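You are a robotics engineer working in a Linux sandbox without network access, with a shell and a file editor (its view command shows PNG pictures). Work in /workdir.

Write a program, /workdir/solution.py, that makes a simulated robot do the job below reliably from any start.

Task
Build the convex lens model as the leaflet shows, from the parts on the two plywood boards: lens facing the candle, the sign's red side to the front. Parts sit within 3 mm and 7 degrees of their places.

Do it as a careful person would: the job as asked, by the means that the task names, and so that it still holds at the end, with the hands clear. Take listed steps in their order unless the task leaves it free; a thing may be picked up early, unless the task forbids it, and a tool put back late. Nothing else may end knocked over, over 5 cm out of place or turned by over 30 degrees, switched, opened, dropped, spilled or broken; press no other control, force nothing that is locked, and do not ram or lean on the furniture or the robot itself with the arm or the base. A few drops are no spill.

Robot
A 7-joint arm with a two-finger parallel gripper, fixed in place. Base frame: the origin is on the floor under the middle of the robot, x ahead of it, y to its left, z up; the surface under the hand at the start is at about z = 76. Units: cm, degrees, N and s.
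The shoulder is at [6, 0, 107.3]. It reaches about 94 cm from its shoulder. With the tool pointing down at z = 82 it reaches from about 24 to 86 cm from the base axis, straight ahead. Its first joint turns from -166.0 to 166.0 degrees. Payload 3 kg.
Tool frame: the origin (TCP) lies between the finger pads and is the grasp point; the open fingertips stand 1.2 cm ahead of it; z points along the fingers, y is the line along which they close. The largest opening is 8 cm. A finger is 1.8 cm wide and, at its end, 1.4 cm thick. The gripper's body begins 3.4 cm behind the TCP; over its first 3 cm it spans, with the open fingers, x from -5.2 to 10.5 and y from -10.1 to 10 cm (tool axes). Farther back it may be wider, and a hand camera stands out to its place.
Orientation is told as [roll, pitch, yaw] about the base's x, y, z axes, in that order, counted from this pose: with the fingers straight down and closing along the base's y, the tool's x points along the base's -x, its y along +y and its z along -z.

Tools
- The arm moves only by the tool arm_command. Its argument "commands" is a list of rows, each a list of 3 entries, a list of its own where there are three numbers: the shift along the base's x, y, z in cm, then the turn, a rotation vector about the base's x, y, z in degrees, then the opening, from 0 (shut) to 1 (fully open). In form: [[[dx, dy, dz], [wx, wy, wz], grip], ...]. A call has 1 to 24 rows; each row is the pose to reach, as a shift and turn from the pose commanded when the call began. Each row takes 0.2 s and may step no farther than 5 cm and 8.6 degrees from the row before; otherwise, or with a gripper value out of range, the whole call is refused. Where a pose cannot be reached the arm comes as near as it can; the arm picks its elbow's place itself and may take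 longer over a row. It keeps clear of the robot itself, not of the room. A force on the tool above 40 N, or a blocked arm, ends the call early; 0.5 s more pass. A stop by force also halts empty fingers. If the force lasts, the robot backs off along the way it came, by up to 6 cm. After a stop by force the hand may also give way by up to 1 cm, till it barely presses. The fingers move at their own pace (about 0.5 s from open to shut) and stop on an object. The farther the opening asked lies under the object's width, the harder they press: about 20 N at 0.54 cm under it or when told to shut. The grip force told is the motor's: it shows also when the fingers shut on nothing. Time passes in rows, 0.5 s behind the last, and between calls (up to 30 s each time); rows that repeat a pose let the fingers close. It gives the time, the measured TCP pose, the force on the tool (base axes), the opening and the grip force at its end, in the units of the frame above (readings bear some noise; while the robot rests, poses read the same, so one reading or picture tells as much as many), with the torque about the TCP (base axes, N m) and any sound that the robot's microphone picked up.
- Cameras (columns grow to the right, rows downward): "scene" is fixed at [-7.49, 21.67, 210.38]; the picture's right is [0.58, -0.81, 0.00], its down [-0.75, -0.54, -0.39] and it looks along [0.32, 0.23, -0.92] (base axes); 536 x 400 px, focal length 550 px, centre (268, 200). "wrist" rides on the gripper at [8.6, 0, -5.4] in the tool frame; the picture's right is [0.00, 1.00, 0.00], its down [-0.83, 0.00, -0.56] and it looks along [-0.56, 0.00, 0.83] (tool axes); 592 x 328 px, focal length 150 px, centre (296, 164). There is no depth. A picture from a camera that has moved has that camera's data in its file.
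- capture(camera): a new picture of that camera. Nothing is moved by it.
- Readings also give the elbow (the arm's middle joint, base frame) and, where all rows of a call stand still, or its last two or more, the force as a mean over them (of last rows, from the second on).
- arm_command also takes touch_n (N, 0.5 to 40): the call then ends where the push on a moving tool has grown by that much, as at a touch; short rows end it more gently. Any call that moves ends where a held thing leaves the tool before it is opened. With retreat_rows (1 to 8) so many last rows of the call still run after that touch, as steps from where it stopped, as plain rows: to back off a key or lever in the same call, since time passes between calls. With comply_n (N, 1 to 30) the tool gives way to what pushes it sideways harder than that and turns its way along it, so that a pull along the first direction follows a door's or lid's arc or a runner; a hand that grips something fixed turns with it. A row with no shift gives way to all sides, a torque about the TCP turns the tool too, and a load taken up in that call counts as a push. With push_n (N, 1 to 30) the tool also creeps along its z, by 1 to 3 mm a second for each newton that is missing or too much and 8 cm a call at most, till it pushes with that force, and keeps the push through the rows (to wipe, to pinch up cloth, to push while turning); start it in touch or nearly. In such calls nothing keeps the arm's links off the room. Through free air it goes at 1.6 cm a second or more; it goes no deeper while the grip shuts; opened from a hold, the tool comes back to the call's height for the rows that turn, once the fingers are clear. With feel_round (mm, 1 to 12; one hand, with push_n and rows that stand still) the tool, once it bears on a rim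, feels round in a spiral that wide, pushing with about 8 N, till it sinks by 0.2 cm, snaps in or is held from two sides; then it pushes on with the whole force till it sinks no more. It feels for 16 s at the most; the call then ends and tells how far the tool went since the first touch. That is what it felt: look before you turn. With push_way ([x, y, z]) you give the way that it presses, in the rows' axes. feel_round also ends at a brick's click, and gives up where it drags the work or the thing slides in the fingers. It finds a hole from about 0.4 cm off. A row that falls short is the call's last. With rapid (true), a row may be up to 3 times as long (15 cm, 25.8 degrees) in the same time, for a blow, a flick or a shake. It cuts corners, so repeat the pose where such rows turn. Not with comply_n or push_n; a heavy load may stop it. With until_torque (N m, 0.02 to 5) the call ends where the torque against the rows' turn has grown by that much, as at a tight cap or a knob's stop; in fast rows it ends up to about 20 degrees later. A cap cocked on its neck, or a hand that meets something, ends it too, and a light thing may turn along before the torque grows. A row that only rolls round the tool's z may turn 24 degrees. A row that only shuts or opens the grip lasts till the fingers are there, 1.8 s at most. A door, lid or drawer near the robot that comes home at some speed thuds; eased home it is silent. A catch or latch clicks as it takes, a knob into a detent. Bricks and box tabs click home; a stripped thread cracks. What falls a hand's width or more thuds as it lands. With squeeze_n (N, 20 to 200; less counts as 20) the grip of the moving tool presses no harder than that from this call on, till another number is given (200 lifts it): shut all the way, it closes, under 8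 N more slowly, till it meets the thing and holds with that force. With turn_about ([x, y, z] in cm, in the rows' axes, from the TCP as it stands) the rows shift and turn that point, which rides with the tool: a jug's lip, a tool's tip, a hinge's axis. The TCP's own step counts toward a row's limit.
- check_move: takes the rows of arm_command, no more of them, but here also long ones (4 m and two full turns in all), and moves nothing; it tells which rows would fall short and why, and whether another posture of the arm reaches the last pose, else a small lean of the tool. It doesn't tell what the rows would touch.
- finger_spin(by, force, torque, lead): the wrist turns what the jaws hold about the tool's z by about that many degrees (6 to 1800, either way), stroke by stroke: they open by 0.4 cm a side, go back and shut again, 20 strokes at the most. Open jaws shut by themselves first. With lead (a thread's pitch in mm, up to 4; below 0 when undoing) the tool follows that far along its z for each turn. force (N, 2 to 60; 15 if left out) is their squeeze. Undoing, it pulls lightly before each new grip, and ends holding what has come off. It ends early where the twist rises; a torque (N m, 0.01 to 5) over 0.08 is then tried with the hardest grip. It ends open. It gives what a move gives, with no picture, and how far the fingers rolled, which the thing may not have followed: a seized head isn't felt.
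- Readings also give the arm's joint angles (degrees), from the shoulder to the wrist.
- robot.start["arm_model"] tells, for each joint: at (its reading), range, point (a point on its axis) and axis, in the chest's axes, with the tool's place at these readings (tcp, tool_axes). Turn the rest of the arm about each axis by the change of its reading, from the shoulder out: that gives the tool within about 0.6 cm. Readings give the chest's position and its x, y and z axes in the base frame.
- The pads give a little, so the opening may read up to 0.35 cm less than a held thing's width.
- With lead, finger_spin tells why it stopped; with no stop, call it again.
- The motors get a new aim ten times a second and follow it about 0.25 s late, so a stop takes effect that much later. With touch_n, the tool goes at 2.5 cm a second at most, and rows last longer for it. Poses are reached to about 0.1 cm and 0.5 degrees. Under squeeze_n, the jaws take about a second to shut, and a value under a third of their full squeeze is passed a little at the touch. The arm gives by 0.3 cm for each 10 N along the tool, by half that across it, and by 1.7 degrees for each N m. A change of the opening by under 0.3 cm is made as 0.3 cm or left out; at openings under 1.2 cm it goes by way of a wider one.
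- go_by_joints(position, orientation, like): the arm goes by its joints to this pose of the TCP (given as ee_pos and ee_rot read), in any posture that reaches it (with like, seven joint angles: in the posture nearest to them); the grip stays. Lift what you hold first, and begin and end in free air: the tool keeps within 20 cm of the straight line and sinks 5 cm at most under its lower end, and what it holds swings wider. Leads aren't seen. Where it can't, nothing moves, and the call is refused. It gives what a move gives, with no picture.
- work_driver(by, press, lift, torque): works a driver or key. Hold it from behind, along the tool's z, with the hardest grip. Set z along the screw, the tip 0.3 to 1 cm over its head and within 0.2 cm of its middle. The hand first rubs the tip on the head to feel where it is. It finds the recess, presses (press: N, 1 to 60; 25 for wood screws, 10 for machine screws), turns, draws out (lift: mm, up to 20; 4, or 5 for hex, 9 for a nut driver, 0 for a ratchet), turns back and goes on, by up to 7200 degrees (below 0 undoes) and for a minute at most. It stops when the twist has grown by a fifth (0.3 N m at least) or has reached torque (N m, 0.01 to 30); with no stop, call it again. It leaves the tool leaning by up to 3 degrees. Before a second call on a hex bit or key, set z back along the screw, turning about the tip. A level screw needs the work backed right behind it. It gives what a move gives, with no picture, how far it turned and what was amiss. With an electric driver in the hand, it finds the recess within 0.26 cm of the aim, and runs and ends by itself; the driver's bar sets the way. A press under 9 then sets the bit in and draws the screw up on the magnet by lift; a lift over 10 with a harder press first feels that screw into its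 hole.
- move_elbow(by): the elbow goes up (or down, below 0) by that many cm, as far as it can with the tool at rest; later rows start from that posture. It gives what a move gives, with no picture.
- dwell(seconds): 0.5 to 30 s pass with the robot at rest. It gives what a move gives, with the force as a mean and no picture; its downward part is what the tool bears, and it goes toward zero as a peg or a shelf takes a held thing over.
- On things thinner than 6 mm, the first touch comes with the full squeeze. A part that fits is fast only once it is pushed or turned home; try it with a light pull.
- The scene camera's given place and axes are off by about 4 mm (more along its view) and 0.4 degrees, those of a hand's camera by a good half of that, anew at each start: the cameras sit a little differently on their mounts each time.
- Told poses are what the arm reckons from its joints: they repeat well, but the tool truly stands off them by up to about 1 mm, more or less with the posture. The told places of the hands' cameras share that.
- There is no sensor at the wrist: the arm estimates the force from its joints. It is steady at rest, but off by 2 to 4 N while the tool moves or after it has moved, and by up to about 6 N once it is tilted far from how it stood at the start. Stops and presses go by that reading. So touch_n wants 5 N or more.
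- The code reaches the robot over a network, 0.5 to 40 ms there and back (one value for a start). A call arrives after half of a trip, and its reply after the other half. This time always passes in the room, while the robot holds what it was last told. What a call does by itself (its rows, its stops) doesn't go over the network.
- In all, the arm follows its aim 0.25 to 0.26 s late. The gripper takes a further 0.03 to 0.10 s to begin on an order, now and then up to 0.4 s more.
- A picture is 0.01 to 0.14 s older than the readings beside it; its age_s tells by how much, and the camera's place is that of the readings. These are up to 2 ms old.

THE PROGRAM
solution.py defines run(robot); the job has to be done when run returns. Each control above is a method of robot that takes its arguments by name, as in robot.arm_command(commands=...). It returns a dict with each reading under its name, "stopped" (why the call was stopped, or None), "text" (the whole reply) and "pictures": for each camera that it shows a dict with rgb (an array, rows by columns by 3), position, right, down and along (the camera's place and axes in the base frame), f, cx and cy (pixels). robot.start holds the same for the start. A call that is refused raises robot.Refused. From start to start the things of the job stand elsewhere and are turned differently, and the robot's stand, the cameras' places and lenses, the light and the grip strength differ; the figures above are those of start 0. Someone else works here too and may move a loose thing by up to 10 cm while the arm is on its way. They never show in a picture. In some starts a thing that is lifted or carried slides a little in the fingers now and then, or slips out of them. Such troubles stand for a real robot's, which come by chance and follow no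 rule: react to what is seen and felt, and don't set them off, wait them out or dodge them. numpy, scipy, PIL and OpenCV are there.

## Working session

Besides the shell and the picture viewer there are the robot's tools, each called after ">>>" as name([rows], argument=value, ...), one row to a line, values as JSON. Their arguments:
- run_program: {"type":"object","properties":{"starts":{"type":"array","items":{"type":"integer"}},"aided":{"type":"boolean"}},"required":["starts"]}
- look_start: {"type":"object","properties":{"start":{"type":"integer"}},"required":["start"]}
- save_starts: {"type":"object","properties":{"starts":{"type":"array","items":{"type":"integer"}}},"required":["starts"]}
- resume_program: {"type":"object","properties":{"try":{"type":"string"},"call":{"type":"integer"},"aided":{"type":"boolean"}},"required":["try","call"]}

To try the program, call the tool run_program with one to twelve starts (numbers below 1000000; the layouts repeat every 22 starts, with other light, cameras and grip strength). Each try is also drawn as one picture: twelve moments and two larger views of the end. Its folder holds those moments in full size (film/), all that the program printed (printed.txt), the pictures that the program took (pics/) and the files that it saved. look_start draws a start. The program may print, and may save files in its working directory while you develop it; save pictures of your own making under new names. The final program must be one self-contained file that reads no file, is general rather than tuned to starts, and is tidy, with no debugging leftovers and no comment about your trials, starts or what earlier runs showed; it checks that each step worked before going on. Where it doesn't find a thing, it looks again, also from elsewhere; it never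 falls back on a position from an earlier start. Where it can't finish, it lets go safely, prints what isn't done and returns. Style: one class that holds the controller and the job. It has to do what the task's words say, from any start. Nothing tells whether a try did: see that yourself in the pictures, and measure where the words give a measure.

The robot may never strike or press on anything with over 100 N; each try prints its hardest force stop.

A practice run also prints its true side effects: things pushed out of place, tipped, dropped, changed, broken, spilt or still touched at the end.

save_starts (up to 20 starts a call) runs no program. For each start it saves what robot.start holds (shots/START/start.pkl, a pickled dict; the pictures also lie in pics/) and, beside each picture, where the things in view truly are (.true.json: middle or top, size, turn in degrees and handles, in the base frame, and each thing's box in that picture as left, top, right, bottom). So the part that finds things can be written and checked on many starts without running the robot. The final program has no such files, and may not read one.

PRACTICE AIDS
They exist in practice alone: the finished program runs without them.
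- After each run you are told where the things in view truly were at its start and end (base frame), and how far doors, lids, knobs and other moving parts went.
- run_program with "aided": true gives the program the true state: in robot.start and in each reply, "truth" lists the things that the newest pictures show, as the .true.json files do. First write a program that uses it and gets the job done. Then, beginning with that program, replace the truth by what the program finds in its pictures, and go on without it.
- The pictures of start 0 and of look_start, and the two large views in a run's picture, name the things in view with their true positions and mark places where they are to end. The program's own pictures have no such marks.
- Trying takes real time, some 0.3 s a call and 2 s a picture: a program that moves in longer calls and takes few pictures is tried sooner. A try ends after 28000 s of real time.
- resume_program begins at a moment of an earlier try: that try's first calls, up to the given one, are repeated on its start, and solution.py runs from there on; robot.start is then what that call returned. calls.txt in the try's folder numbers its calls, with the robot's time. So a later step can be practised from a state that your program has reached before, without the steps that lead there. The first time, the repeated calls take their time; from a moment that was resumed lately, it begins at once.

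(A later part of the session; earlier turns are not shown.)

```bash
cd /workdir && cat src/e_find.py src/f_survey.py
```

```text
    # ------------------------------------------------------------------ finding things in pictures

    def camera(self, view):
        return view.told if view.hand is None else view.told @ self.mount_error

    def sights(self, thing, views):
        """Each view with a map of how far its camera sees, past the hand and all known things but this one."""
        others, pairs = self.obstacles([thing])[1:], []
        if self.held and self.held is not thing:
            others = np.concatenate([others, carry_boxes(self.tool() @ self.in_hand, self.held.shape.boxes)])
        for view in views:
            boxes = others if view.hand is None else np.concatenate([others, view.hand])
            pairs.append((view, depth_map(view, carry_boxes(invert(self.camera(view)), boxes))))
        return pairs

    def score(self, rows, poses, sights, slack):
        """The pictures' evidence for each pose, and the most that they could give."""
        return np.hstack([sum(evidence(view, depth, invert(self.camera(view)) @ poses[first:first + 4000], rows, slack)
                              for view, depth in sights) for first in range(0, max(len(poses), 1), 4000)])

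    def fit(self, rows, pose, sights, play, axes=np.eye(3), reach=.4, calibrate=False):
        """Brings a thing's edges onto those in the pictures. Play: how far it may shift and turn, along these axes."""
        anchor = pose
        axes = np.kron(np.eye(2), axes)
        stiffness = np.zeros((12, 12))
        stiffness[:6, :6] = axes @ np.diag(np.power(play, -2.0)) @ axes.T
        stiffness[6:, 6:] = np.diag(np.power(MOUNT_PLAY if calibrate else np.full(6, 1e-5), -2.0))
        for factor in (1, 1, .6, .35, .2, .1, .05, 0):
            strayed = np.concatenate([pose[:3, 3] - anchor[:3, 3], turn_between(anchor, pose),
                                      self.mount_error[:3, 3], turn_between(np.eye(4), self.mount_error)])
            strayed[6:] *= calibrate
            matrix, vector = stiffness.copy(), -stiffness @ strayed
            for view, depth in sights:
                camera = self.camera(view)
                local = invert(camera) @ pose
                offsets, pulls, weights = edge_errors(view, depth, local, rows, reach * factor)
                twists = pulls[:, 3:] - np.radians(np.cross(local[:3, 3], pulls[:, :3]))
                slopes = np.hstack([pulls[:, :3] @ camera[:3, :3].T, twists @ camera[:3, :3].T, -pulls])
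                matrix += EDGE_TRUST * (slopes.T * weights) @ slopes
                vector += EDGE_TRUST * (slopes.T * weights) @ offsets
            step = np.linalg.solve(matrix, vector)
            pose = frame((turn(step[3:6]) @ pose)[:3, :3], pose[:3, 3] + step[:3])
            if calibrate:
                self.mount_error = self.mount_error @ shift(step[6:9]) @ turn(step[9:])
        return pose

    def floor(self, points):
        """The height of the table, board or base under each point."""
        heights = np.full(points.shape[:-1], self.table)
        for name in SUPPORTS:
            support = self.things[name]
            if support.pose is not None:
                local = (points - support.pose[:3, 3]) @ support.pose[:3, :2]
                heights[(np.abs(local) < support.shape.boxes[0, 3, :2]).all(-1)] = support.pose[2, 3]
        return heights

    def rest(self, thing, poses):
        """The poses, raised or lowered till the thing's lowest part is on what lies under it."""
        corners = carry(poses, thing.shape.corners)
        lowest = corners[..., 2].min(-1)
        low = (corners[..., 2] < lowest[..., None] + .1)[..., None]
        floor = self.floor((corners * low).sum(-2) / low.sum(-2)) if thing.name in PARTS else self.table
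        return shift(0, 0, floor - lowest) @ poses

    def overlap(self, thing, poses):
        """How deep the thing would stand in other things at each pose."""
        return -box_gaps(carry_boxes(poses, thing.shape.boxes[:1]), self.obstacles([thing])[1:], 0.0).min(-1)

    @staticmethod
    def distinct(shape, poses, scores, count, least=.55):
        """Which of the best poses differ from all better ones."""
        order = np.argsort(-scores)[:4000]
        arrows = shape.twins[:, :3, :3] @ (.55, 0, .83)
        axes = poses[order, :3, :3]
        spread = axes @ (arrows.T @ arrows / len(arrows)) @ axes.transpose(0, 2, 1)
        traits = np.hstack([poses[order, :3, 3] / shape.size ** .6, axes @ arrows.mean(0), 2 * spread.reshape(-1, 9)])
        kept = []
        while len(order) and len(kept) < count:
            kept.append(order[0])
            apart = np.linalg.norm(traits - traits[0], axis=1) > least
            order, traits = order[apart], traits[apart]
        return np.array(kept, int)

    def climb(self, thing, rows, poses, leaning, sights, spreads):
        """Lets each pose climb to a better one near it."""
        for spread in spreads:
            steps = spread * self.random.normal(size=(len(poses), 24, 5))
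            steps[:, 0] = 0
            steps[~leaning, :, 2:4] = 0
            axes = turn(steps[..., 2:] * 90 / thing.shape.size)[..., :3, :3] @ poses[:, None, :3, :3]
            tries = self.rest(thing, frame(axes, poses[:, None, :3, 3] + steps[..., :3] * (1, 1, 0)))
            scores = self.score(rows, tries.reshape(-1, 4, 4), sights, spread * .7)[0].reshape(len(poses), -1)
            scores -= 2 * np.maximum(self.overlap(thing, tries) - .3, 0)
            poses = tries[np.arange(len(poses)), scores.argmax(1)]
        return poses, scores.max(1)

    def thinned(self, rows, count):
        """Some of the marks of each kind, standing for them all."""
        kept = []
        for kind in np.unique(rows[:, KIND]):
            alike = self.random.permutation(rows[rows[:, KIND] == kind])
            kept.append(alike[:int(count * SHARE[int(kind)])].copy())
            kept[-1][:, SIZE] *= len(alike) / len(kept[-1])
        return np.vstack(kept)

    def guesses(self, thing, sights, rows, middle, radius, step):
        """The best distinct poses from a grid round a place: flat ones, and ones that lean off an edge."""
        shape = thing.shape
        line = step * np.arange(-(radius // step), radius // step + 1)
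        places = np.array([(x, y, 0) for x in line for y in line if np.hypot(x, y) < radius + step / 2]) + middle
        glass = thing.name == "lens"
        turns = chain(turn(Z, np.arange(0, 360, 15.)), shape.stances[glass:])
        turns = turns[self.distinct(shape, turns, np.zeros(len(turns)), len(turns), .3)]
        groups = [chain(shift(places), turns)]
        around = rims((shape.size / 2, 0))
        downhill = -self.floor(places[:, None] + around) @ around
        edge = np.linalg.norm(downhill, axis=1) > .1
        if thing.name in PARTS and edge.any():
            leans = shift(places[edge])[:, None] @ turn(np.cross(Z, unit(downhill[edge]))[:, None],
                                                        [11, 22] if glass else [11, 22, 45, 68])
            groups.append(chain(leans, turns))
        for i, poses in enumerate(groups):
            poses = self.rest(thing, poses)
            poses = poses[np.argsort(-self.score(self.thinned(rows, 20), poses, sights, .7 * step)[0])[:4000]]
            poses = poses[self.overlap(thing, poses) < step][:2000]
            groups[i] = poses[self.distinct(shape, poses, self.score(rows, poses, sights, .5 * step)[0], 30)]
        return np.concatenate(groups), np.arange(sum(map(len, groups))) >= len(groups[0])

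    def resting_poses(self, thing, sights, middle, radius):
        """The likeliest poses of a thing that rests within a radius of a place, and whether it leans in them."""
        shape, step = thing.shape, .42 * thing.shape.size ** .6
        rows = self.thinned(shape.marks, 70)
        poses, leaning = self.guesses(thing, sights, rows, middle, radius, step)
        if not len(poses):
            return
        poses, scores = self.climb(thing, rows, poses, leaning, sights, step * np.array([.5, .3]))
        more, more_leaning = self.guesses(thing, sights, rows, poses[scores.argmax(), :3, 3], 1.1 * step, step / 2)
        poses, leaning = np.concatenate([poses, more]), np.concatenate([leaning, more_leaning])
        poses, scores = self.climb(thing, rows, poses, leaning, sights, step * np.array([.35, .25, .15, .1]))
        for group in (np.flatnonzero(~leaning), np.flatnonzero(leaning)):
            for i in group[self.distinct(shape, poses[group], scores[group], 5)]:
                pose = self.fit(shape.marks, poses[i], sights, LEANING_PLAY if leaning[i] else RESTING_PLAY)
                if not leaning[i] or self.lean(shape, pose) > 7:
                    yield pose, leaning[i]

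    def holders(self, thing, seat):
        return [self.things[name] for name in HOLDERS.get(thing.name, ()) if seat is TARGETS[thing.name]]

    def goal(self, thing, seat):
        """A part's pose in a seat, given how the parts that hold it there have come to stand."""
        support, offsets = self.things[seat.support], []
        for holder in self.holders(thing, seat):
            top = (0, 0, holder.shape.corners[:, 2].max(), 1)
            offsets.append((holder.pose - support.pose @ TARGETS[holder.name].place) @ top)
        return shift(np.mean(offsets or [np.zeros(4)], 0)[:3] * (1, 1, 0)) @ support.pose @ seat.place

    def parting(self, thing, seat):
        """The pose in which a part is let go in a seat."""
        return shift(0, 0, seat.fall) @ self.goal(thing, seat)

    @staticmethod
    def foot(thing, pose):
        corners = carry(pose, thing.shape.corners)
        return corners[corners[:, 2] < corners[:, 2].min() + 1].mean(0)

    def leanings(self, thing, pose, most):
        """The pose of a tall part in its slot or hole, then others in which it leans by up to so many degrees."""
        foot = self.foot(thing, pose) + .5 * Z
        ways = GRIPS[thing.kind].closings @ pose[:3, :3].T
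        axes = unit(np.cross(Z, ways[np.abs(ways[:, 2]) < .5]))
        poses = chain(shift(foot), turn(axes[:, None], np.arange(1., 12)), shift(-foot), pose)
        return np.concatenate([pose[None], poses[self.lean(thing.shape, poses) < most]])

    def seated_pose(self, thing, seat, pose, sights):
        """The best pose near this one for a part in a seat: at the bottom or stuck part way, and perhaps leaning."""
        def likeliest(poses, slack):
            got, most = self.score(thing.shape.marks, poses, sights, slack)
            return poses[(got - most * (.7 + .3 * np.abs(poses[:, 2, 3] - bottom))).argmax()]

        if thing.name in STORED:
            poses, play = self.leanings(thing, pose, 7.5), SLOT_PLAY
        else:
            poses, play = chain(shift(pose[:3, 3]) @ turn(Z, heading(pose))), POCKET_PLAY
        bottom = self.goal(thing, seat)[2, 3]
        levels = shift(0, 0, bottom - pose[2, 3] + seat.depth * np.array([0, .5, 1]))
        if thing.name in PLATES:
            one_end_up = pose @ shift([0, 0, .6, -.6], 0, 0) @ turn(Y, [-7, 7, -7, 7]) @ invert(pose)
            levels = np.concatenate([levels, levels[1] @ one_end_up])
        return likeliest(np.array([self.fit(thing.shape.marks, likeliest(level @ poses, .1), sights, play, reach=.45)
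                                   for level in levels]), .05)

    def open_seats(self, thing):
        """The seats that a part could stand in now."""
        seats = [table[thing.name] for table in (TARGETS, STORED) if thing.name in table]
        seats += SPARE_SEATS["sign"] if thing.name == "sign" else []
        return [seat for seat in seats if all(h.seat is TARGETS[h.name] for h in self.holders(thing, seat))]

    def search(self, thing, sights, middle, radius):
        """The likeliest poses of a thing near a place, best first, with their evidence."""
        found = [SimpleNamespace(pose=pose, seat=None, doubt=.05 * leaning)
                 for pose, leaning in self.resting_poses(thing, sights, middle, radius)]
        for seat in self.open_seats(thing):
            goal = self.goal(thing, seat)
            if np.linalg.norm((goal[:3, 3] - middle)[:2]) < radius:
                found.append(SimpleNamespace(pose=self.seated_pose(thing, seat, goal, sights), seat=seat, doubt=-.05))
        for f in found:
            got, f.most = self.score(thing.shape.marks, f.pose[None], sights, .03)[:, 0]
            f.got = got - f.doubt * f.most
        poses = np.reshape([f.pose for f in found], (-1, 4, 4))
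        return [found[i] for i in self.distinct(thing.shape, poses, np.array([f.got for f in found]), 6)]

    @staticmethod
    def lean(shape, poses):
        """By how many degrees each pose is off the nearest way in which the thing can rest on the level."""
        return angle_between(chain(shape.stances, shape.twins)[:, 2, :3], poses[..., None, 2, :3]).min(-1)

    # ------------------------------------------------------------------ learning where everything is

    def agreement(self, thing, pose, sights):
        """From about -1 to 1: how well the pictures bear out a pose. Too little in view counts as no evidence."""
        got, most = self.score(thing.shape.marks, pose[None], sights, .05)[:, 0]
        return got / max(most, .25)

    def refuted(self, thing, view):
        """Whether a picture shows enough of a thing's noted place to tell that it isn't there."""
        got, most = self.score(thing.shape.marks, thing.pose[None], self.sights(thing, [view]), .15)[:, 0]
        return most > .35 and got < .1 * most

    def move(self, thing, pose):
        """Notes a new pose of a thing, and so of the parts that stand in it."""
        for part in self.things.values():
            if part.seat and part.seat.support == thing.name:
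                part.pose = pose @ invert(thing.pose) @ part.pose
        thing.pose = pose

    def locate(self, thing, views, middle, radius, least=SURE):
        """Searches pictures for a thing and notes its pose, if it is there. Gives the likeliest poses."""
        found = self.search(thing, self.sights(thing, views), middle, radius)
        if not found or found[0].got < least * max(found[0].most, .5 * len(views)):
            return []
        self.move(thing, found[0].pose)
        thing.seat = found[0].seat
        return found

    def measure(self, thing, views, play=None, reach=.35):
        """Corrects a thing's noted pose, within a play or else within its seat. Tells whether the thing is there."""
        sights = self.sights(thing, views)
        if play is None:
            pose, least = self.seated_pose(thing, thing.seat, thing.pose, sights), LEAST_SEEN_SEATED
        else:
            pose, least = self.fit(thing.shape.marks, thing.pose, sights, play, reach=reach), LEAST_SEEN
        if self.agreement(thing, pose, sights) < least.get(thing.kind, SURE):
            return False
        self.move(thing, pose)
        return True

    def find_base(self):
        here = self.tool()[:3, 3]
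        pictures = self.robot.start["pictures"]
        for view in (self.view(pictures["wrist"]), make_view(pictures["scene"])):
            if self.locate(self.base, [view], here, 50, .45):
                return
        bearing = np.degrees(np.arctan2(here[1], here[0]))
        for aside in bearing + np.array([0, -40, 40, -80, 80]):
            place = turn(Z, aside)[:3, 0] * 55
            if self.locate(self.base, [self.look_down(place, aside)], place, 45, .45):
                return
        raise RuntimeError("the base wasn't found")

    def facing(self):
        """The base's pose, turned about if need be so that its y points away from the robot."""
        away = self.base.pose[:3, 1] @ (self.base.pose[:3, 3] - self.shoulder) > 0
        return self.base.pose @ turn(Z, 0 if away else 180)

    def overview(self, x, y=-8):
        """A picture from high above a place near the base."""
        return self.look_down(carry(self.facing(), [(x, y, 0)])[0], heading(self.facing()) + 90)

    def survey(self):
        """Finds the base, the boards and the leaflet from above, checks the hand camera, and finds the parts."""
        self.find_base()
        middle = self.base.pose[:3, 3]
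        above = [self.overview(-18), self.overview(18)]
        if not self.locate(self.base, above, middle, 12):
            raise RuntimeError("the base wasn't found again")
        for name in FIXTURES[1:]:
            views = list(above)
            for place in ((0, 0), (-38, -5), (38, -5), None):
                if self.locate(self.things[name], views[-2:], middle, 52, LEAST_SEEN.get(name, SURE)) or place is None:
                    break
                views.append(self.overview(*place))
        for name, seat in STORED.items():
            if self.things[seat.support].pose is None:
                raise RuntimeError(f"the {seat.support} wasn't found")
            part = self.things[name]
            part.seat, part.pose = seat, self.goal(part, seat)
        self.calibrate(above)
        for name, parts in (("lens board", ["cup", "cap"]), ("screen board", ["first block", "second block"])):
            self.survey_board(self.things[name], [self.things[part] for part in parts])
        self.headroom = 0.0

    def feel_base(self):
        """The height of the base's top, from a light touch with the fingertips."""
        self.opening = 1.5
        tool = shift(carry(self.facing(), [(-8, 0, FINGERTIP)])[0]) @ turn(Z, heading(self.facing()) + 90) @ DOWN
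        self.travel(shift(0, 0, HEADROOM) @ tool)
        above = self.aim
        self.follow(self.line(above, shift(0, 0, 1.5) @ tool))
        met = self.creep(shift(0, 0, -1.5) @ tool, .1, PRESS)
        height = self.tool()[2, 3] - FINGERTIP
        self.follow(self.line(self.aim, above))
        if not met:
            raise RuntimeError("the base wasn't felt")
        return height

    def calibrate(self, above):
        """Learns how the hand camera truly sits on its mount, from a touch and views of the base from all sides."""
        views, facing = list(above), self.facing()
        for x, side in ((-5, (0, .6, 1)), (0, (-.7, 0, 1)), (5, (0, -.6, 1)), (0, (.7, 0, 1))):
            views.append(self.look_at(carry(facing, [(x, 0, 0)])[0], 19, facing[:3, :3] @ side))
        for reach, felt in ((.8, False), (.4, False), (.6, True), (.3, True)):
            if felt and reach > .5:
                self.base.pose[2, 3] = self.feel_base()
            self.base.pose = self.fit(self.base.shape.marks, self.base.pose, self.sights(self.base, views),
                                      (2, 2, .002 if felt else 1, .05, .05, 5), reach=reach, calibrate=True)
        if self.agreement(self.base, self.base.pose, self.sights(self.base, views)) < SURE:
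            raise RuntimeError("the views of the base don't agree")
        self.table = self.base.pose[2, 3] - 2 * self.base.shape.boxes[0, 3, 2]

    def survey_board(self, board, loose):
        middle = board.pose[:3, 3]
        views = [self.look_at(middle, 25, Z)]
        views.append(self.look_at(middle, 24, earlier=views))
        self.move(board, self.rest(board, board.pose))
        if not self.measure(board, views, RESTING_PLAY, .8):
            self.scout(board, middle)
        for name, seat in STORED.items():
            if seat.support == board.name:
                self.measure(self.things[name], views)
        for thing in loose:
            if not self.locate(thing, views, middle, 21, FAINT):
                self.scout(thing, middle)

    def scout(self, thing, place):
        """Looks for a thing from high up: round a place, then over the boards and the base."""
        headroom, self.headroom, seen = self.headroom, HEADROOM, []
        try:
            for place in [place] * 2 + [self.things[name].pose[:3, 3] for name in SUPPORTS]:
                place = np.append(place[:2], self.table + 2)
                seen.append(self.look_at(place, 25, None if seen else Z, seen))
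                seen.append(self.look_at(place, 22, earlier=seen))
                if self.locate(thing, seen[-2:], place, 28, FAINT):
                    return
            raise RuntimeError(f"the {thing.name} wasn't found")
        finally:
            self.headroom = headroom

    def keep_track(self, view, but=None):
        """Finds anew what a picture doesn't show where it was. Tells whether anything has moved."""
        moved = False
        for thing in (self.things[name] for name in SUPPORTS + LOOSE):
            if thing is not but and thing is not self.held and thing.seat is None and self.refuted(thing, view):
                noted = thing.pose[:3, 3]
                if self.locate(thing, [view], noted, 12, .45):
                    moved |= np.linalg.norm(thing.pose[:3, 3] - noted) > .7
        return moved

    def look_closely(self, thing, earlier):
        middle = carry(thing.pose, thing.shape.corners).mean(0)
        return self.look_at(middle, 9 + .6 * thing.shape.size, earlier=earlier, subject=thing)

    def find_seated(self, thing):
        """Looks from several sides at a part that should stand in its seat. Tells whether it does."""
        views, support = [], self.things[thing.seat.support]
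        for _ in range(4):
            views.append(self.look_closely(thing, views))
            self.keep_track(views[-1])
            if not self.measure(support, views, SUPPORT_PLAY):
                self.scout(support, support.pose[:3, 3])
                views = []
            elif len(views) > 1 and self.measure(thing, views):
                for holder in self.holders(thing, thing.seat):
                    self.measure(holder, views, HOLDER_PLAY)
                return True
        thing.seat, thing.done = None, False
        return False

    def find(self, thing):
        """Looks at a part from near by, until views from different sides leave no doubt about how it stands."""
        views, screen = [], self.things["screen"]
        for _ in range(8):
            if thing.seat and self.find_seated(thing):
                return
            views.append(self.look_closely(thing, views))
            self.keep_track(views[-1], thing)
            middle = thing.pose[:3, 3]
            if len(views) > 1 and screen.seat and np.linalg.norm(screen.pose[:3, 3] - middle) < 20:
                self.measure(screen, views)
            found = self.locate(thing, views, middle, 2.5) if len(views) > 1 else []
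            if not found or self.agreement(thing, thing.pose, self.sights(thing, views[-1:])) < FAINT:
                views = views[-1:]
                if not self.locate(thing, views, middle, 12):
                    self.scout(thing, middle)
                    views = []
            elif len(found) == 1 or len(views) > 3 or found[0].got - found[1].got > .25 * found[0].got ** .5:
                if thing.seat is None:
                    return
        raise RuntimeError(f"the {thing.name} wasn't made out")
```

```bash
cd /workdir && cat src/g_plan.py src/h_handle.py src/i_job.py
```

```text
    # ------------------------------------------------------------------ choosing grips

    @staticmethod
    def width(thing, grips):
        """How wide a part is between the pads."""
        if thing.kind == "cup":
            return np.full(grips.shape[:-2], CUP_WIDTH)
        return 2 * np.abs(carry(invert(grips), thing.shape.corners)[..., 1]).max(-1)

    def effort(self, thing, poses, grips):
        """What it costs to take or leave a part at these poses by these grips: infinite where there is no room."""
        size = (poses @ grips).shape[:-2]
        tools = (poses @ grips).reshape(-1, 4, 4)
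        openings = np.broadcast_to(self.width(thing, grips) + SPARE_OPENING, size).ravel()
        slant = angle_between(tools[:, :3, 2], -Z)
        low_camera = np.maximum(LEAST_CAMERA_HEIGHT - tools[:, 2, :3] @ self.mount[:3, 3], 0)
        costs = np.where((slant < 62) & (np.abs(tools[:, 2, 1]) < .45), slant / 90 + .7 * low_camera, np.inf)
        obstacles, daring = self.obstacles([thing]), min(.04 * thing.failures, .15)
        for lift, back in ((0, 0), (HOVER, 0), (0, STANDOFF / 2), (0, STANDOFF)):
            left = np.flatnonzero(np.isfinite(costs))
            for some in np.array_split(left, len(left) // 5000 + 1):
                at = shift(0, 0, lift) @ tools[some] @ shift(0, 0, -back)
                gaps = self.clearance(at, openings[some], obstacles, .5)
                tightness = np.where(gaps > -daring, .5 - gaps - 40 * np.minimum(gaps, 0), np.inf)
                costs[some] += self.posture(at).strain / 4 + tightness
        return costs.reshape(size)

    def efforts(self, thing, poses):
        """For each pose of a part and each of its grips: the least effort, and which twin of the pose gives it."""
        costs = self.effort(thing, (poses[:, None] @ thing.shape.twins)[:, :, None], GRIPS[thing.kind].poses)
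        return costs.min(1) + GRIPS[thing.kind].costs, costs.argmin(1)

    def rough_grip(self, thing):
        """A grip that isn't square to the part, for getting it out of a tight place; None if there is none."""
        tools = chain(shift(thing.pose[:3, 3]), turn(Z, np.arange(0, 360, 6.)), turn(Y, np.arange(-55, 56, 5.)),
                      turn(X, np.arange(-15, 16, 5.)), DOWN, shift([-.5, 0, .5], 0, [[-.7], [-1.2], [-1.6]]))
        grips = invert(thing.pose) @ tools
        askew = angle_between(grips[:, None, :3, 1], GRIPS[thing.kind].closings).min(1)
        grips, askew = grips[askew < 40], askew[askew < 40]
        costs = self.effort(thing, thing.pose, grips) + askew / 15 + np.linalg.norm(grips[:, :3, 3], axis=1) ** 2
        return grips[costs.argmin()] if np.isfinite(costs.min()) else None

    def waystations(self, thing):
        """Poses in which a part can be set down clear of all else: upright, or lying as it does now."""
        places = np.array([(self.things[name].pose @ (x, y, 0, 1))[:3] for name in SPOTS for x, y in SPOTS[name]])
        stances, twins = thing.shape.stances, thing.shape.twins
        present = (chain(stances, twins)[:, 2, :3] @ thing.pose[2, :3]).argmax() // len(twins)
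        turns = chain(turn(Z, np.arange(0, 360, 30.)), stances[sorted({0, 1, present})])
        turns = turns[self.distinct(thing.shape, turns, np.zeros(len(turns)), len(turns), .2)]
        poses = self.rest(thing, chain(shift(places), turns))
        others = self.obstacles([thing] + [self.things[name] for name in SUPPORTS])[1:]
        return poses[box_gaps(carry_boxes(poses, thing.shape.boxes), others, 2).min(-1) > 1.5]

    def plan(self, thing, seat, shunned=None):
        """The next grip on a part, and where that takes it: to the seat, else to a place for gripping it anew.

        With places to shun, the part is set down far from them in any case. Gives None if there is no way.
        """
        grips, goal = GRIPS[thing.kind], self.goal(thing, seat)
        if len(thing.shape.twins) > 4:
            up = thing.pose[2, :3]
            thing.pose = thing.pose @ turn(Z, np.degrees(np.arctan2(up[1], up[0])))
        # The closing fingers can tip a plate to any lean that its slot allows.
        starts = self.leanings(thing, thing.pose, 4.5) if thing.name in PLATES and thing.seat else thing.pose[None]
        costs, twins = self.efforts(thing, np.concatenate([starts, goal[None]]))
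        takes, leave = costs[:-1] + angle_between(starts[:, None, :3, 2], thing.pose[:3, 2]) / 8, costs[-1]
        take = takes.min(0) + .3 * thing.failures * self.random.random(len(leave))

        def grip(index):
            start = takes[:, index].argmin()
            return invert(thing.pose) @ starts[start] @ thing.shape.twins[twins[start, index]] @ grips.poses[index]

        direct = take + leave if shunned is None else np.full(1, np.inf)
        if direct.min() < 4:
            return SimpleNamespace(grip=grip(direct.argmin()), seat=seat, pose=goal)

        seats = SPARE_SEATS.get(thing.name)
        stations = np.array([self.parting(thing, spare) for spare in seats]) if seats else self.waystations(thing)
        there, station_twins = self.efforts(thing, stations)
        # A squat part may be set down a little askew, and tips onto its face as the fingers open.
        skews = np.arange(-TIPPING.get(thing.kind, 0), TIPPING.get(thing.kind, 0) + 1)
        beside = np.clip(np.arange(len(take))[:, None] + skews, 0, len(take) - 1)
        alike = grips.rows[beside] == grips.rows[:, None]
        arrivals = there[:, beside] + np.where(alike, np.abs(skews) / (1 + skews.max()), np.inf)
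        arrive = arrivals.min(-1)
        onward = (there + leave).min(1)
        onward = np.minimum(onward, REGRIP + (there + (arrive + onward[:, None]).min(0)).min(1))
        if shunned is not None:
            near = np.linalg.norm(stations[:, None, :2, 3] - shunned[:, :2], axis=-1).min(1) < ELBOW_ROOM
            onward = np.where(near, np.inf, np.minimum(onward, 10 + there.min(1)))
        total = take + arrive + onward[:, None] + REGRIP
        if direct.min() < total.min():
            return SimpleNamespace(grip=grip(direct.argmin()), seat=seat, pose=goal)
        if np.isinf(total.min()):
            rough = self.rough_grip(thing) if np.isfinite(onward.min()) and thing.kind in TIPPING else None
            station = None if rough is None else self.parking(thing, rough, stations, onward)
            return None if station is None else SimpleNamespace(grip=rough, seat=None, pose=station)
        station, first = np.unravel_index(total.argmin(), total.shape)
        level = beside[first, arrivals[station, first].argmin()]
        tool = stations[station] @ thing.shape.twins[station_twins[station, level]] @ grips.poses[level]
        return SimpleNamespace(grip=grip(first), seat=seats and seats[station],
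                               pose=self.rest(thing, tool @ invert(grip(first))))

    def parking(self, thing, grip, stations, costs=0):
        """The best pose among these stations in which to leave a part that is held by this grip; None if none does."""
        poses = stations[:, None] @ thing.shape.twins
        costs = (self.effort(thing, poses, grip) + np.reshape(costs, (-1, 1))
                 + angle_between(poses[..., 2, :3], thing.pose[2, :3]) / 10)
        return poses.reshape(-1, 4, 4)[costs.argmin()] if np.isfinite(costs.min()) else None

    def hindrance(self, thing, seat):
        """The loose part that keeps the hand from this part or from its seat."""
        others = [self.things[name] for name in LOOSE if name != thing.name and self.things[name].seat is None]
        for other in sorted(others, key=lambda t: np.linalg.norm(t.pose[:3, 3] - thing.pose[:3, 3])):
            noted, other.pose = other.pose, None
            way = self.plan(thing, seat)
            other.pose = noted
            if way:
                return other
        raise RuntimeError(f"no grip takes the {thing.name} to its place")

    # ------------------------------------------------------------------ handling parts

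    def squared(self, thing, in_hand, pivot):
        """A part's pose in the hand, turned about a point till the part lies flat against the pads."""
        ways = GRIPS[thing.kind].closings @ in_hand[:3, :3].T
        way = ways[ways[:, 1].argmax()]
        return shift(pivot) @ turn(unit(np.cross(way, Y)), angle_between(way, Y)) @ shift(-pivot) @ in_hand

    def pick(self, thing, grip):
        """Takes hold of a part by a grip."""
        self.opening = self.width(thing, grip) + SPARE_OPENING
        self.travel(thing.pose @ grip @ shift(0, 0, -STANDOFF))
        views = [self.look()]
        if self.keep_track(views[0]):
            raise RuntimeError(f"things have moved round the {thing.name}")
        level = (thing.name in LOOSE or thing.seat is None) and self.lean(thing.shape, thing.pose) < 7
        noted, play = thing.pose, LEVEL_PLAY if level else PROPPED_PLAY
        self.measure(thing, views, play)
        tool = thing.pose @ grip
        self.follow(self.line(self.aim, tool @ shift(0, 0, -STANDOFF)))
        if self.creep(tool):
            self.draw_back()
            raise RuntimeError(f"the fingers didn't get round the {thing.name}")
        thing.pose = noted
        self.measure(thing, views + [self.look()], play)
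        self.held, in_hand = thing, invert(self.tool()) @ thing.pose
        self.gripped = self.squared(thing, in_hand, in_hand[:3, 3] * Y)
        self.gripped[1, 3] = 0
        self.in_hand = self.gripped
        self.command(self.aim[None], hold=4, squeeze_n=SQUEEZE)
        self.command(self.aim[None], hold=2)
        width = self.width(thing, invert(self.in_hand))
        if not self.holding() or not .85 * width - .1 < self.reading["width"] < width + .25:
            self.release()
            raise RuntimeError(f"the fingers didn't close on the {thing.name} as they should")
        self.opening, self.felt, thing.seat, thing.done = self.reading["width"], False, None, False

    def holding(self):
        return self.reading["width"] > .1 and self.reading["grasp_force"] > 1

    def release(self):
        """Opens a little and draws the fingers back."""
        thing, self.held = self.held, None
        thing.pose = self.tool() @ self.in_hand
        self.opening = max(self.reading["width"], self.width(thing, invert(self.in_hand))) + SPARE_OPENING
        self.command(self.aim[None], hold=5)
        self.draw_back()

    def measure_held(self, view):
        """Corrects the pose of the held part in the hand."""
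        thing, tool = self.held, self.tool()
        if not self.holding():
            raise RuntimeError(f"the {thing.name} slipped out")
        pose = self.fit(thing.shape.marks, tool @ self.gripped, self.sights(thing, [view]), HELD_PLAY, tool[:3, :3], .3)
        self.in_hand = self.squared(thing, invert(tool) @ pose, carry(invert(tool), [self.foot(thing, pose)])[0])

    def come_down(self, tool):
        """Brings the held part, ever more slowly, to a little above a pose. Tells whether it met something."""
        return self.creep(shift(0, 0, SAG + .4) @ tool) or self.creep(shift(0, 0, .5) @ tool, .2, PRESS)

    def lower(self, tool):
        """Lowers the held part till it bears. Gives how far above the aimed-at pose it stays."""
        way = tool[2, 3] - self.tool()[2, 3] - OVERSHOOT
        self.creep(shift(0, 0, way) @ self.aim, .1, PRESS)
        return self.tool()[2, 3] - tool[2, 3]

    def ease(self):
        """Takes the arm's push off a part that bears on something."""
        self.command((shift(0, 0, max(self.tool()[2, 3] - self.aim[2, 3], 0)) @ self.aim)[None], hold=1)

    def wedge(self):
        """Turns the held screen a little, till it bears on opposite walls of its two slots and so can't lean."""
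        seated, middle = self.aim, (self.aim @ self.in_hand)[:3, 3]
        turned = shift(middle) @ turn(Z, self.random.choice((-WEDGING, WEDGING))) @ shift(-middle) @ seated
        self.creep(shift(0, 0, .2) @ seated, .1)
        self.command(self.line(self.aim, shift(0, 0, .2) @ turned, 1, .5), hold=2)
        self.creep(turned, .1)

    def touch_down(self, thing, pose):
        """Lowers the held part onto a flat spot. Gives by how much it hangs lower in the hand than noted."""
        self.travel(shift(0, 0, HOVER) @ pose @ invert(self.in_hand))
        self.measure_held(self.look())
        tool = self.rest(thing, self.tool() @ self.in_hand) @ invert(self.in_hand)
        self.come_down(tool)
        sag = self.lower(tool)
        self.ease()
        self.gripped = self.in_hand = shift(-sag * self.tool()[2, :3]) @ self.in_hand
        self.felt = True
        return sag

    def set_down(self, thing, pose):
        self.touch_down(thing, pose)
        self.release()

    def lift(self, thing):
        if self.creep(shift(0, 0, HOVER) @ self.aim, .3, 15):
            raise RuntimeError(f"the {thing.name} didn't come up")

    def leave(self, thing, seat):
        """Lets go of a part that is down in its seat."""
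        self.ease()
        if seat is TARGETS["screen"]:
            self.wedge()
        self.release()
        thing.seat = seat

    def straighten(self, thing, seat):
        """Sets the held part upright and to the middle of its seat, without drawing it out."""
        tools = self.goal(thing, seat) @ thing.shape.twins @ invert(self.in_hand)
        tool = tools[np.linalg.norm(turn_between(self.aim, tools), axis=1).argmin()]
        self.creep(shift(0, 0, .2) @ self.aim, .1)
        self.settle(shift(0, 0, .2) @ tool)
        self.lower(tool)
        self.leave(thing, seat)

    def insert(self, thing, seat):
        """Sets the held part into a seat. Where it bears on the rim, it is tried again a little aside."""
        def tool(height):
            return shift(0, 0, height) @ self.parting(thing, seat) @ twin @ invert(self.in_hand)

        def sight():
            view = self.look()
            self.measure_held(view)
            if not self.measure(support, [view], SUPPORT_PLAY) and self.keep_track(view):
                raise RuntimeError(f"things have moved round the {support.name}")
            for holder in holders:
                if not self.measure(holder, [view], HOLDER_PLAY) and self.refuted(holder, view):
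                    holder.done = False
                    raise RuntimeError(f"the {holder.name} has left its place")

        support, holders, twins = self.things[seat.support], self.holders(thing, seat), thing.shape.twins
        tools = self.parting(thing, seat) @ twins @ invert(self.in_hand)
        costs = self.effort(thing, self.parting(thing, seat) @ twins, invert(self.in_hand))
        twin = twins[(np.minimum(costs, 50) + np.minimum(self.posture(tools).strain, 50)
                      + angle_between(tools[:, :3, 2], -Z) / 1000).argmin()]
        self.travel(tool(HOVER))
        sight()
        if self.come_down(tool(seat.depth)):
            raise RuntimeError(f"the {thing.name} has slid in the fingers")
        across = unit(self.aim[:3, 1] * (1, 1, 0))
        # A part that has slid down seems to bear on the rim when it is in; nudging it then would upset loose holders.
        for nudge in NUDGES[:6 if self.felt else 2] if holders else NUDGES:
            sight()
            self.settle(shift(nudge @ np.array([np.cross(across, Z), across])) @ tool(seat.depth + .2))
            left = self.lower(tool(0))
            if left < (.45 * seat.depth if self.felt else seat.depth - .25):
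                self.leave(thing, seat)
                return
            self.creep(shift(0, 0, .5) @ self.tool())
            if left > seat.depth + .2:
                break
        self.settle(tool(left + .5))
        raise RuntimeError(f"the {thing.name} doesn't go into its place")

    def recover(self, thing):
        """After a mishap: finds a part that slipped out, or feels how one hangs that is still held and puts it down."""
        self.command(self.aim[None], hold=3)
        if not self.holding():
            self.held, self.opening, thing.pose = None, 2.0, self.rest(thing, self.tool() @ self.in_hand)
            self.scout(thing, thing.pose[:3, 3])
            return
        self.lift(thing)
        thing.pose = self.tool() @ self.in_hand
        station = self.parking(thing, invert(self.in_hand), self.waystations(thing))
        if station is None:
            raise RuntimeError(f"there is no room to put the {thing.name} down")
        if thing.name in LOOSE:
            self.set_down(thing, station)
            return
        felt, holders = self.felt, self.holders(thing, self.destination)
        slid = self.touch_down(thing, station) > .2
        self.lift(thing)
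        if (felt and not slid) or not all(holder.done for holder in holders):
            for holder in holders:
                holder.done = False
            seats = SPARE_SEATS[thing.name]
            poses = np.array([self.parting(thing, seat) for seat in seats])[:, None] @ thing.shape.twins
            self.destination = seats[self.effort(thing, poses, invert(self.in_hand)).min(1).argmin()]
        self.insert(thing, self.destination)

    # ------------------------------------------------------------------ the job

    def misplacement(self, thing):
        """How far a part is noted to be from its place on the base, in cm and degrees."""
        errors = invert(self.base.pose @ TARGETS[thing.name].place) @ thing.pose @ thing.shape.twins
        angles = (angle_between(errors[:, :3, 2], Z) if len(errors) > 4
                  else np.linalg.norm(turn_between(np.eye(4), errors), axis=-1))
        return np.linalg.norm(errors[0, :3, 3]), angles.min()

    def sits_well(self, thing, limit=WELL_SEATED):
        """Whether a part is noted to be in its place. The more often it was tried, the less is asked."""
        if thing.seat is not TARGETS[thing.name]:
            return False
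        distance, angle = self.misplacement(thing)
        return distance < min(limit + .01 * thing.failures, .28) and angle < min(5.7 + .3 * thing.failures, 6.8)

    def bring(self, thing, seat):
        """Takes a part one grip nearer to a seat, or moves aside what is in its way."""
        moved, way = thing, self.plan(thing, seat)
        if way is None:
            moved = self.hindrance(thing, seat)
            self.find(moved)
            way = self.plan(moved, TARGETS[moved.name], np.stack([thing.pose, self.goal(thing, seat)])[:, :3, 3])
        if way is None:
            raise RuntimeError(f"the {moved.name} is in the way")
        self.checked, self.destination = False, way.seat
        sunk = moved.seat is way.seat is TARGETS["screen"] and moved.pose[2, 3] < way.pose[2, 3] + .15
        self.pick(moved, way.grip)
        if sunk:
            self.straighten(moved, way.seat)
            return
        self.lift(moved)
        self.measure_held(self.look())
        if way.seat is None:
            self.set_down(moved, way.pose)
        else:
            self.insert(moved, way.seat)

    def advance(self, thing):
        """Finds a part and, unless it sits well in its place, does the next thing that gets it there."""
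        target = TARGETS[thing.name]
        rider = next((self.things[name] for name in HOLDERS if thing.name in HOLDERS[name]), None)
        ridden = rider is not None and rider.seat is TARGETS[rider.name]
        self.find(thing)
        thing.done = self.sits_well(thing, WELL_CENTRED if thing.kind == "cup" and not ridden else WELL_SEATED)
        if thing.done:
            return
        thing.failures += thing.seat is target
        for holder in self.holders(thing, thing.seat):
            if not self.sits_well(holder, WELL_CENTRED + .04):
                holder.done = False
                return
        if ridden and self.find_seated(rider):
            self.bring(rider, STORED[rider.name])
        else:
            self.bring(thing, target)

    def check_model(self):
        """Looks the whole model over, and marks the parts that need a closer look."""
        facing, views = self.facing(), []
        for x, side in ((-10, (.5, -.6, 1)), (-10, (.5, .6, 1)), (6, (-.3, .6, 1)), (6, (0, -.7, 1))):
            views.append(self.look_at(carry(facing, [(x, 0, 3)])[0], 17, facing[:3, :3] @ side))
        self.measure(self.base, views, SUPPORT_PLAY)
        for thing in (self.things[name] for name in PARTS):
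            thing.done = self.measure(thing, views) and self.sits_well(thing, WELL_SEATED + .04)
        self.checked = True

    def assemble(self):
        """Works on the first part of the leaflet that isn't in its place, till all are and a last check agrees."""
        for _ in range(MOST_STEPS):
            thing = next((self.things[name] for name in PARTS if not self.things[name].done), None)
            if thing is None and self.checked:
                return
            if thing is None:
                self.attempt(self.check_model)
            elif thing.failures > MOST_FAILURES:
                raise RuntimeError(f"the {thing.name} couldn't be set in its place")
            elif not (self.attempt(self.recover, self.held) if self.held else self.attempt(self.advance, thing)):
                thing.failures += 1

    def let_go(self):
        """Leaves the hand empty and well above the work."""
        if self.held:
            self.attempt(self.recover, self.held)
        if self.held:
            self.creep(shift(0, 0, self.table - self.aim[2, 3]) @ self.aim, .3, PRESS)
            self.release()
        if self.base.pose is not None:
            self.overview(0, -18)

    @staticmethod
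    def attempt(step, *arguments):
        """Carries out a step and tells whether it went through. What went wrong is printed."""
        try:
            step(*arguments)
        except Exception as trouble:
            print(f"Trouble: {trouble}")
            return False
        return True

    def build(self):
        if any(self.attempt(self.survey) for _ in range(3)):
            self.attempt(self.assemble)
        self.attempt(self.let_go)
        missing = [name for name in PARTS if not self.things[name].done]
        print("Not in place: " + ", ".join(missing) if missing else "The model is built.")


def run(robot):
    LensModelBuilder(robot).build()
```

```bash
cd /workdir && cat t23.py; echo ------; cat replay.py; echo -----; cat dev.py; cat t16.py; cat brief.sh; ls runs/034_start1023; grep -n -i "trouble\|emul\|plan\|locate cup" runs/034_start1023/log.txt | head -40
```

```text
from replay import *
b,S=load('031_start112'); 
for j in (68,70):
    at(b,S,j); t=b.things['lens']; print(pv(t.pose),b.lean(t.shape,t.pose), b.plan(t,TARGETS['lens']) is None)
    c,tw=b.efforts(t,np.stack([t.pose,b.goal(t,TARGETS['lens'])])); print(c)
    tools=((t.pose@t.shape.twins)[:,None]@GRIPS['lens'].poses[:2]).reshape(-1,4,4)
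    tools=tools[(angle_between(tools[:,:3,2],-Z)<62)&(abs(tools[:,2,1])<.45)]
    tools=tools[np.isfinite(b.posture(tools).strain)]
    op=b.width(t,invert(t.pose)@tools)+1.2
    for T,o in zip(tools,op):
        print(angle_between(T[:3,2],-Z).round(),(invert(t.pose)@T)[:3,3].round(1),{n:box_gaps(carry_boxes(T,b.hand_boxes(o)),carry_boxes(x.pose,x.shape.boxes),.6).min().round(2) for n,x in b.things.items() if x is not t and box_gaps(carry_boxes(T,b.hand_boxes(o)),carry_boxes(x.pose,x.shape.boxes),.6).min()<.6}, b.clearance(T,o,b.obstacles([t])).round(2)) if j==68 else 0
------
from devview import *
import glob,sys,time
from dev import ALL,pv,dv
def load(run):
    d=sorted(glob.glob(f'/workdir/runs/{run}*'))[-1]
    S=pickle.load(open(d+'/shots.pkl','rb'))
    start=pickle.load(open('/workdir/shots/0/start.pkl','rb'))
    b=LensModelBuilder(Fake(start))
    return b,S
def at(b,S,i,j=None):
    """state as noted when shot j was taken; view of shot i"""
    s=S[i if j is None else j]
    for n,p in s['poses'].items(): b.things[n].pose=p
    for n,p in s.get('supports',{}).items(): b.things[n].seat=p and (TARGETS if p=='base' else STORED)[n]
    for n,p in s.get('seats',{}).items(): b.things[n].seat=ALL[p]
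    b.gripped=s.get('gripped')
    b.held=s['held'] and b.things[s['held']]; b.in_hand=s['in_hand']; b.mount_error=s['mount']; b.table=s['table']; b.headroom=0
    b.reading=S[i]['reading']; b.aim=b.tool(); b.opening=b.reading['width']
    v=b.view(S[i]['shot']); v.rgb=S[i]['shot']['rgb']; return v
def overlay(b,v,items,box_,s=6):
    x0,y0,x1,y1=box_
    im=cv2.resize(v.rgb[y0:y1,x0:x1,::-1],None,fx=s,fy=s,interpolation=cv2.INTER_CUBIC)
    im=(255*(im/255.)**.6).astype(np.uint8)
    for (t,pose),col in zip(items,[(255,0,255),(0,255,255),(0,255,0),(255,255,0)]):
        depth=b.sights(t,[v])[0][1]; rows=t.shape.marks
        q=in_sight(v,depth,(invert(b.camera(v))@pose)[None],rows[rows[:,KIND]>WHITE])
        for u,w in (q.pixels-(x0,y0))*s: cv2.circle(im,(int(u),int(w)),1,col,-1)
    return im
-----
import sys,pickle,time,traceback; sys.path.insert(0,'/workdir')
from main import *
np.set_printoptions(precision=2,suppress=True,linewidth=200)
def pv(p): return f"{p[:3,3].round(2)} h{heading(p):.1f} t{angle_between(p[:3,2],Z):.1f}"
def dv(a,b,axes=None):
    A=np.eye(3) if axes is None else axes[:3,:3]
    return f"d{((b[:3,3]-a[:3,3])@A*10).round(1)}mm r{(turn_between(a,b)@A).round(1)}"
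TRUE={'block':'slotted block','screen':'white screen board','sign':'red title sign','cup':'slit paper cup','lens':'round glass lens','cap':'green bottle cap','candle':'yellow candle'}
ALL=[None]+list(TARGETS.values())+list(STORED.values())+SPARE_SEATS['sign']+SPARE_SEATS['lens']
ALL=[x if x is None else x for x in ALL]
def sid(seat): return next(i for i,x in enumerate(ALL) if x is seat)
class Dev(LensModelBuilder):
    def __init__(s,robot):
        s.lines=[];s.shots=[];s.ags=[];s.cpu=time.process_time();super().__init__(robot)
        import os,json,re
        m=re.search(r'start(\d+)',os.getcwd()); s.hook=json.load(open('/workdir/hooks.json')).get(m.group(1),{}) if m else {}
    def follow(s,path):
        d=s.hook.get('drop',{})
        if s.held and s.held.name in d:
            f=d.pop(s.held.name); super().follow(path[:max(int(f*len(path)),1)])
            r=s.robot.arm_command(commands=[[[0,0,0],[0,0,0],min(1,(s.reading['width']+1.5)/8)]]*5)
            s.say('DROPPED',s.held.name,pv(s.tool()@s.in_hand)); raise RuntimeError('emulated drop')
        return super().follow(path)
    def lift(s,t):
        super().lift(t); d=s.hook.get('slide',{})
        if t.name in d: s.gripped=s.in_hand=shift(d.pop(t.name)*s.tool()[2,:3])@s.in_hand; s.say('SLIDE',t.name)
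    def scout(s,t,p):
        try: return super().scout(t,p)
        finally:
            tr=[x for sh in s.shots[-2:] for x in sh.get('truth') or [] if x['name']==TRUE.get(t.kind)]
            s.say('SCOUT',t.name,pv(t.pose),'true',[(x['centre'],x['yaw'],x['tilt']) for x in tr[:1]])
    def say(s,*a): s.lines.append(f"{s.reading['clock']:.0f} "+' '.join(map(str,a)))
    def view(s,shot):
        v=super().view(shot); v.id=len(s.shots)
        s.shots.append(dict(shot=shot,reading={k:x for k,x in s.reading.items() if k not in('pictures','truth')},poses={n:t.pose for n,t in s.things.items()},seats={n:sid(t.seat) for n,t in s.things.items()},held=s.held and s.held.name,in_hand=s.in_hand,gripped=s.gripped,mount=s.mount_error,table=s.table))
        return v
    def command(s,path,hold=0,**o):
        r=super().command(path,hold,**o)
        if r or 'sound' in s.reading['text']: s.say('   STOP',(r or '').replace('the force on the tool changed by as much as was asked; the commanded pose now lies on the row','touch;')[:45],s.reading['force'],s.reading.get('sound'),'w',s.reading['width'])
        return r
    def locate(s,t,views,m,r,*a):
        f=super().locate(t,views,m,r,*a); s.say(' locate',t.name,[getattr(v,'id',-1) for v in views],r,pv(f[0].pose)+f' seat{sid(f[0].seat)}' if f else None,[f"{x.got:.2f}/{x.most:.2f}" for x in f[:2]]); return f
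    def agreement(s,*a):
        s.ag=super().agreement(*a); s.ags=s.ags[-1:]+[round(s.ag,2)]; return s.ag
    def measure(s,t,views,*a,**k):
        p=t.pose;r=super().measure(t,views,*a,**k); s.say(' measure',t.name,[v.id for v in views],r,f"{s.ag:.2f}",dv(p,t.pose,s.base.pose)); return r
    def measure_held(s,v):
        p=s.gripped
        try: return super().measure_held(v)
        finally: s.say(' held',s.held.kind,[v.id],dv(p,s.in_hand),'w',s.reading['width'])
    def touch_down(s,*a):
        r=super().touch_down(*a); s.say(' sag',round(r,2)); return r
    def plan(s,t,*a):
        way=super().plan(t,*a)
        if not way: s.say('PLAN',t.name,'none'); return way
        g,st=way.grip,(None if way.seat is a[0] else way.pose); s.say('PLAN',t.name,pv(t.pose),'tool tilt',angle_between((t.pose@g)[:3,2],-Z).round(),'grip',g[:3,3].round(1),'station',None if st is None else pv(st)); return way
    def pick(s,t,g):
        g=invert(t.pose)@shift(0,0,s.hook.get('slide',{}).get(t.name,0))@t.pose@g
        try: return super().pick(t,g)
        finally: s.say(' picked w',s.reading['width'],s.reading['grasp_force'])
    def lower(s,tool,*a):
        e=dv(tool,s.tool(),s.base.pose);f0=s.reading['force'];r=super().lower(tool,*a); s.say(' LOWER',s.held.kind,'from',e,'->',dv(tool,s.tool(),s.base.pose),f"left {r:.2f}",'F',np.subtract(s.reading['force'],f0).round(1)); return r
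    def sits_well(s,t,*a):
        r=super().sits_well(t,*a)
        if t.seat is TARGETS[t.name]: s.say('INSPECT',t.name,r,np.round(s.misplacement(t),2),((invert(s.base.pose)@t.pose)[:3,3]-TARGETS[t.name].place[:3,3]).round(2))
        return r
    def check_model(s):
        s.say('CHECK'); return super().check_model()
    def attempt(s,step,*a):
        try: step(*a)
        except (RuntimeError,s.robot.Refused) as t: s.say('TROUBLE',t); return False
        except Exception: s.say('TROUBLE bug'); s.lines.append(traceback.format_exc()[-900:]); return False
        return True
    def look(s):
        r=s.robot.capture(camera="wrist"); v=s.view(r["pictures"]["wrist"]); s.shots[-1]['truth']=tr=r.get('truth')
        if tr and s.held:
            c=[t for t in tr if t['name']==TRUE[s.held.kind]]
            if c:
                c=min(c,key=lambda t:np.linalg.norm(np.subtract(t['centre'],s.tool()[:3,3])))
                s.say('   true in hand',carry(invert(s.tool()),[c['centre']])[0],'noted',carry(s.in_hand,[{'cup':(0,0,3.8),'candle':(0,0,0)}.get(s.held.kind,(0,0,0))])[0])
        return v
    def feel_base(s):
        z=s.base.pose[2,3]; h=super().feel_base(); s.say('felt',round(h,2),'seen',round(z,2)); return h
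    def calibrate(s,*a):
        super().calibrate(*a); s.say('calib',dv(np.eye(4),s.mount_error),pv(s.base.pose),f"{s.ag:.2f}")
    def finish(b):
        for n in PARTS:
            if not b.things[n].done: b.say('NOT DONE',n)
        b.say('END cpu',round(time.process_time()-b.cpu),'shots',len(b.shots))
        pickle.dump([(x['reading']['clock'],x.get('truth')) for x in b.shots],open('truths.pkl','wb'))
        open('log.txt','w').write('\n'.join(b.lines)+'\n'); pickle.dump(b.shots,open('shots.pkl','wb'))
def run(robot):
    b=Dev(robot)
    try: b.build()
    except Exception: b.lines.append(traceback.format_exc()[-900:]); print(b.lines[-1][-100:])
    b.finish()
from replay import *
ims=[]
for run,ids in eval(sys.argv[1]):
    b,S=load(run)
    ims+=[S[i]['shot']['rgb'][:,:,::-1] for i in ids]
ims+=[ims[0]*0]*(len(ims)%2)
cv2.imwrite('v/a.png',np.vstack([np.hstack(ims[i:i+2]) for i in range(0,len(ims),2)]))
#!/bin/bash
for d in $(ls -d runs/$1_* | sort -V); do echo "== $d $(grep -E 'felt' $d/log.txt | cut -d' ' -f2-) lowers $(grep -c LOWER $d/log.txt) stations $(grep -c 'station \[' $d/log.txt) $(grep END $d/log.txt)"; grep -E "TROUBLE|INSPECT .* False|NOT DONE|Error|PLAN.*none|SLID" $d/log.txt | cut -c1-120 | head -${2:-10}; python3 - $d <<'P'
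import sys,re
import numpy as np
last=None
for l in open(sys.argv[1]+'/log.txt'):
    if 'PLAN' in l: last=None; name=l.split()[2]
    m=re.search(r'true in hand \[(.*?)\] noted \[(.*?)\]',l)
    if m:
        t,n=(np.array(g.split(),float) for g in m.groups())
        if last is None: last=n
        if np.linalg.norm(t-last)>.33: print('   in-hand change',l.split()[0],name,(t-last).round(2)); last=t
P
done
calls.txt
film
film.png
log.txt
pics
printed.txt
shots.pkl
solution.py
truths.pkl
13:70  locate cup [7, 8] 21 [61.85 29.73 77.34] h21.5 t22.8 seat0 ['0.37/0.98', '0.13/1.03']
23:118 PLAN first block [ 2.31 75.77 79.22] h153.2 t0.0 tool tilt 0.0 grip [-0.   0.   1.1] station None
43:173 PLAN second block [18.82 68.26 79.23] h155.6 t0.0 tool tilt 0.0 grip [-0.  -0.   1.1] station None
64:218 PLAN screen [14.36 76.29 82.2 ] h-41.1 t1.9 tool tilt 2.0 grip [0. 0. 3.] station None
88:280  locate cup [38] 12 [62.09 29.81 77.23] h20.8 t21.8 seat0 ['0.25/0.51', '0.15/0.54']
89:287  locate cup [38, 39] 2.5 [61.91 29.69 77.37] h21.3 t22.7 seat0 ['0.75/1.12', '0.13/1.15']
90:287 PLAN cup [61.91 29.69 77.37] h21.3 t22.7 tool tilt 23.0 grip [-0. -0.  7.] station None
97:307 TROUBLE emulated drop
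98:315  locate cup [43, 44] 28 [52.79 38.5  79.39] h-117.2 t95.0 seat0 ['0.46/0.73', '0.46/0.74']
100:328  locate cup [45] 12 None []
101:335  locate cup [46, 47] 28 [52.77 38.56 79.28] h-141.3 t95.2 seat0 ['0.40/0.66', '0.38/0.65']
103:349  locate cup [48] 12 [52.92 38.58 79.49] h-134.6 t95.3 seat0 ['0.25/0.32', '0.24/0.32']
104:356  locate cup [48, 49] 2.5 [52.75 38.71 79.49] h-156.5 t98.7 seat0 ['0.36/0.60', '0.35/0.59']
105:362  locate cup [48, 49, 50] 2.5 [52.88 38.69 79.53] h-46.3 t97.0 seat0 ['0.56/0.96', '0.52/0.96']
106:371  locate cup [48, 49, 50, 51] 2.5 [52.87 38.66 79.52] h-136.7 t97.0 seat0 ['0.71/1.26', '0.70/1.25']
107:371 PLAN cup none
108:371 PLAN cup none
109:371 TROUBLE no grip takes the cup to its place
110:381  locate cup [52] 12 [52.95 38.57 79.51] h40.6 t95.4 seat0 ['0.25/0.32', '0.24/0.32']
111:386  locate cup [52, 53] 2.5 [52.78 38.73 79.48] h-161.3 t98.4 seat0 ['0.36/0.60', '0.35/0.60']
112:393  locate cup [52, 53, 54] 2.5 [52.86 38.68 79.53] h-136.9 t97.0 seat0 ['0.56/0.97', '0.56/0.96']
113:400  locate cup [52, 53, 54, 55] 2.5 [52.87 38.63 79.53] h-137.0 t97.0 seat0 ['0.68/1.26', '0.67/1.26']
114:400 PLAN cup none
115:400 PLAN cup none
116:400 TROUBLE no grip takes the cup to its place
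117:410  locate cup [56] 12 [52.92 38.58 79.51] h-144.9 t95.4 seat0 ['0.24/0.32', '0.21/0.32']
118:416  locate cup [56, 57] 2.5 [52.76 38.72 79.52] h-97.1 t98.7 seat0 ['0.34/0.60', '0.34/0.60']
119:423  locate cup [56, 57, 58] 2.5 [52.86 38.69 79.54] h-136.9 t97.0 seat0 ['0.59/0.96', '0.58/0.96']
120:430  locate cup [56, 57, 58, 59] 2.5 [52.85 38.65 79.54] h-137.2 t97.0 seat0 ['0.69/1.25', '0.68/1.26']
121:430 PLAN cup none
122:430 PLAN cup none
123:430 TROUBLE no grip takes the cup to its place
124:440  locate cup [60] 12 [52.97 38.56 79.51] h-142.0 t95.5 seat0 ['0.25/0.32', '0.23/0.32']
125:446  locate cup [60, 61] 2.5 [52.77 38.72 79.5 ] h-151.0 t98.6 seat0 ['0.34/0.60', '0.34/0.59']
126:452  locate cup [60, 61, 62] 2.5 [52.85 38.67 79.54] h-130.3 t97.0 seat0 ['0.58/0.97', '0.58/0.96']
127:460  locate cup [60, 61, 62, 63] 2.5 [52.86 38.63 79.53] h-47.4 t97.0 seat0 ['0.69/1.25', '0.69/1.26']
128:460 PLAN cup none
129:460 PLAN cup none
130:460 TROUBLE no grip takes the cup to its place
131:469  locate cup [64] 12 [52.94 38.57 79.49] h-117.3 t95.5 seat0 ['0.24/0.32', '0.23/0.32']
```

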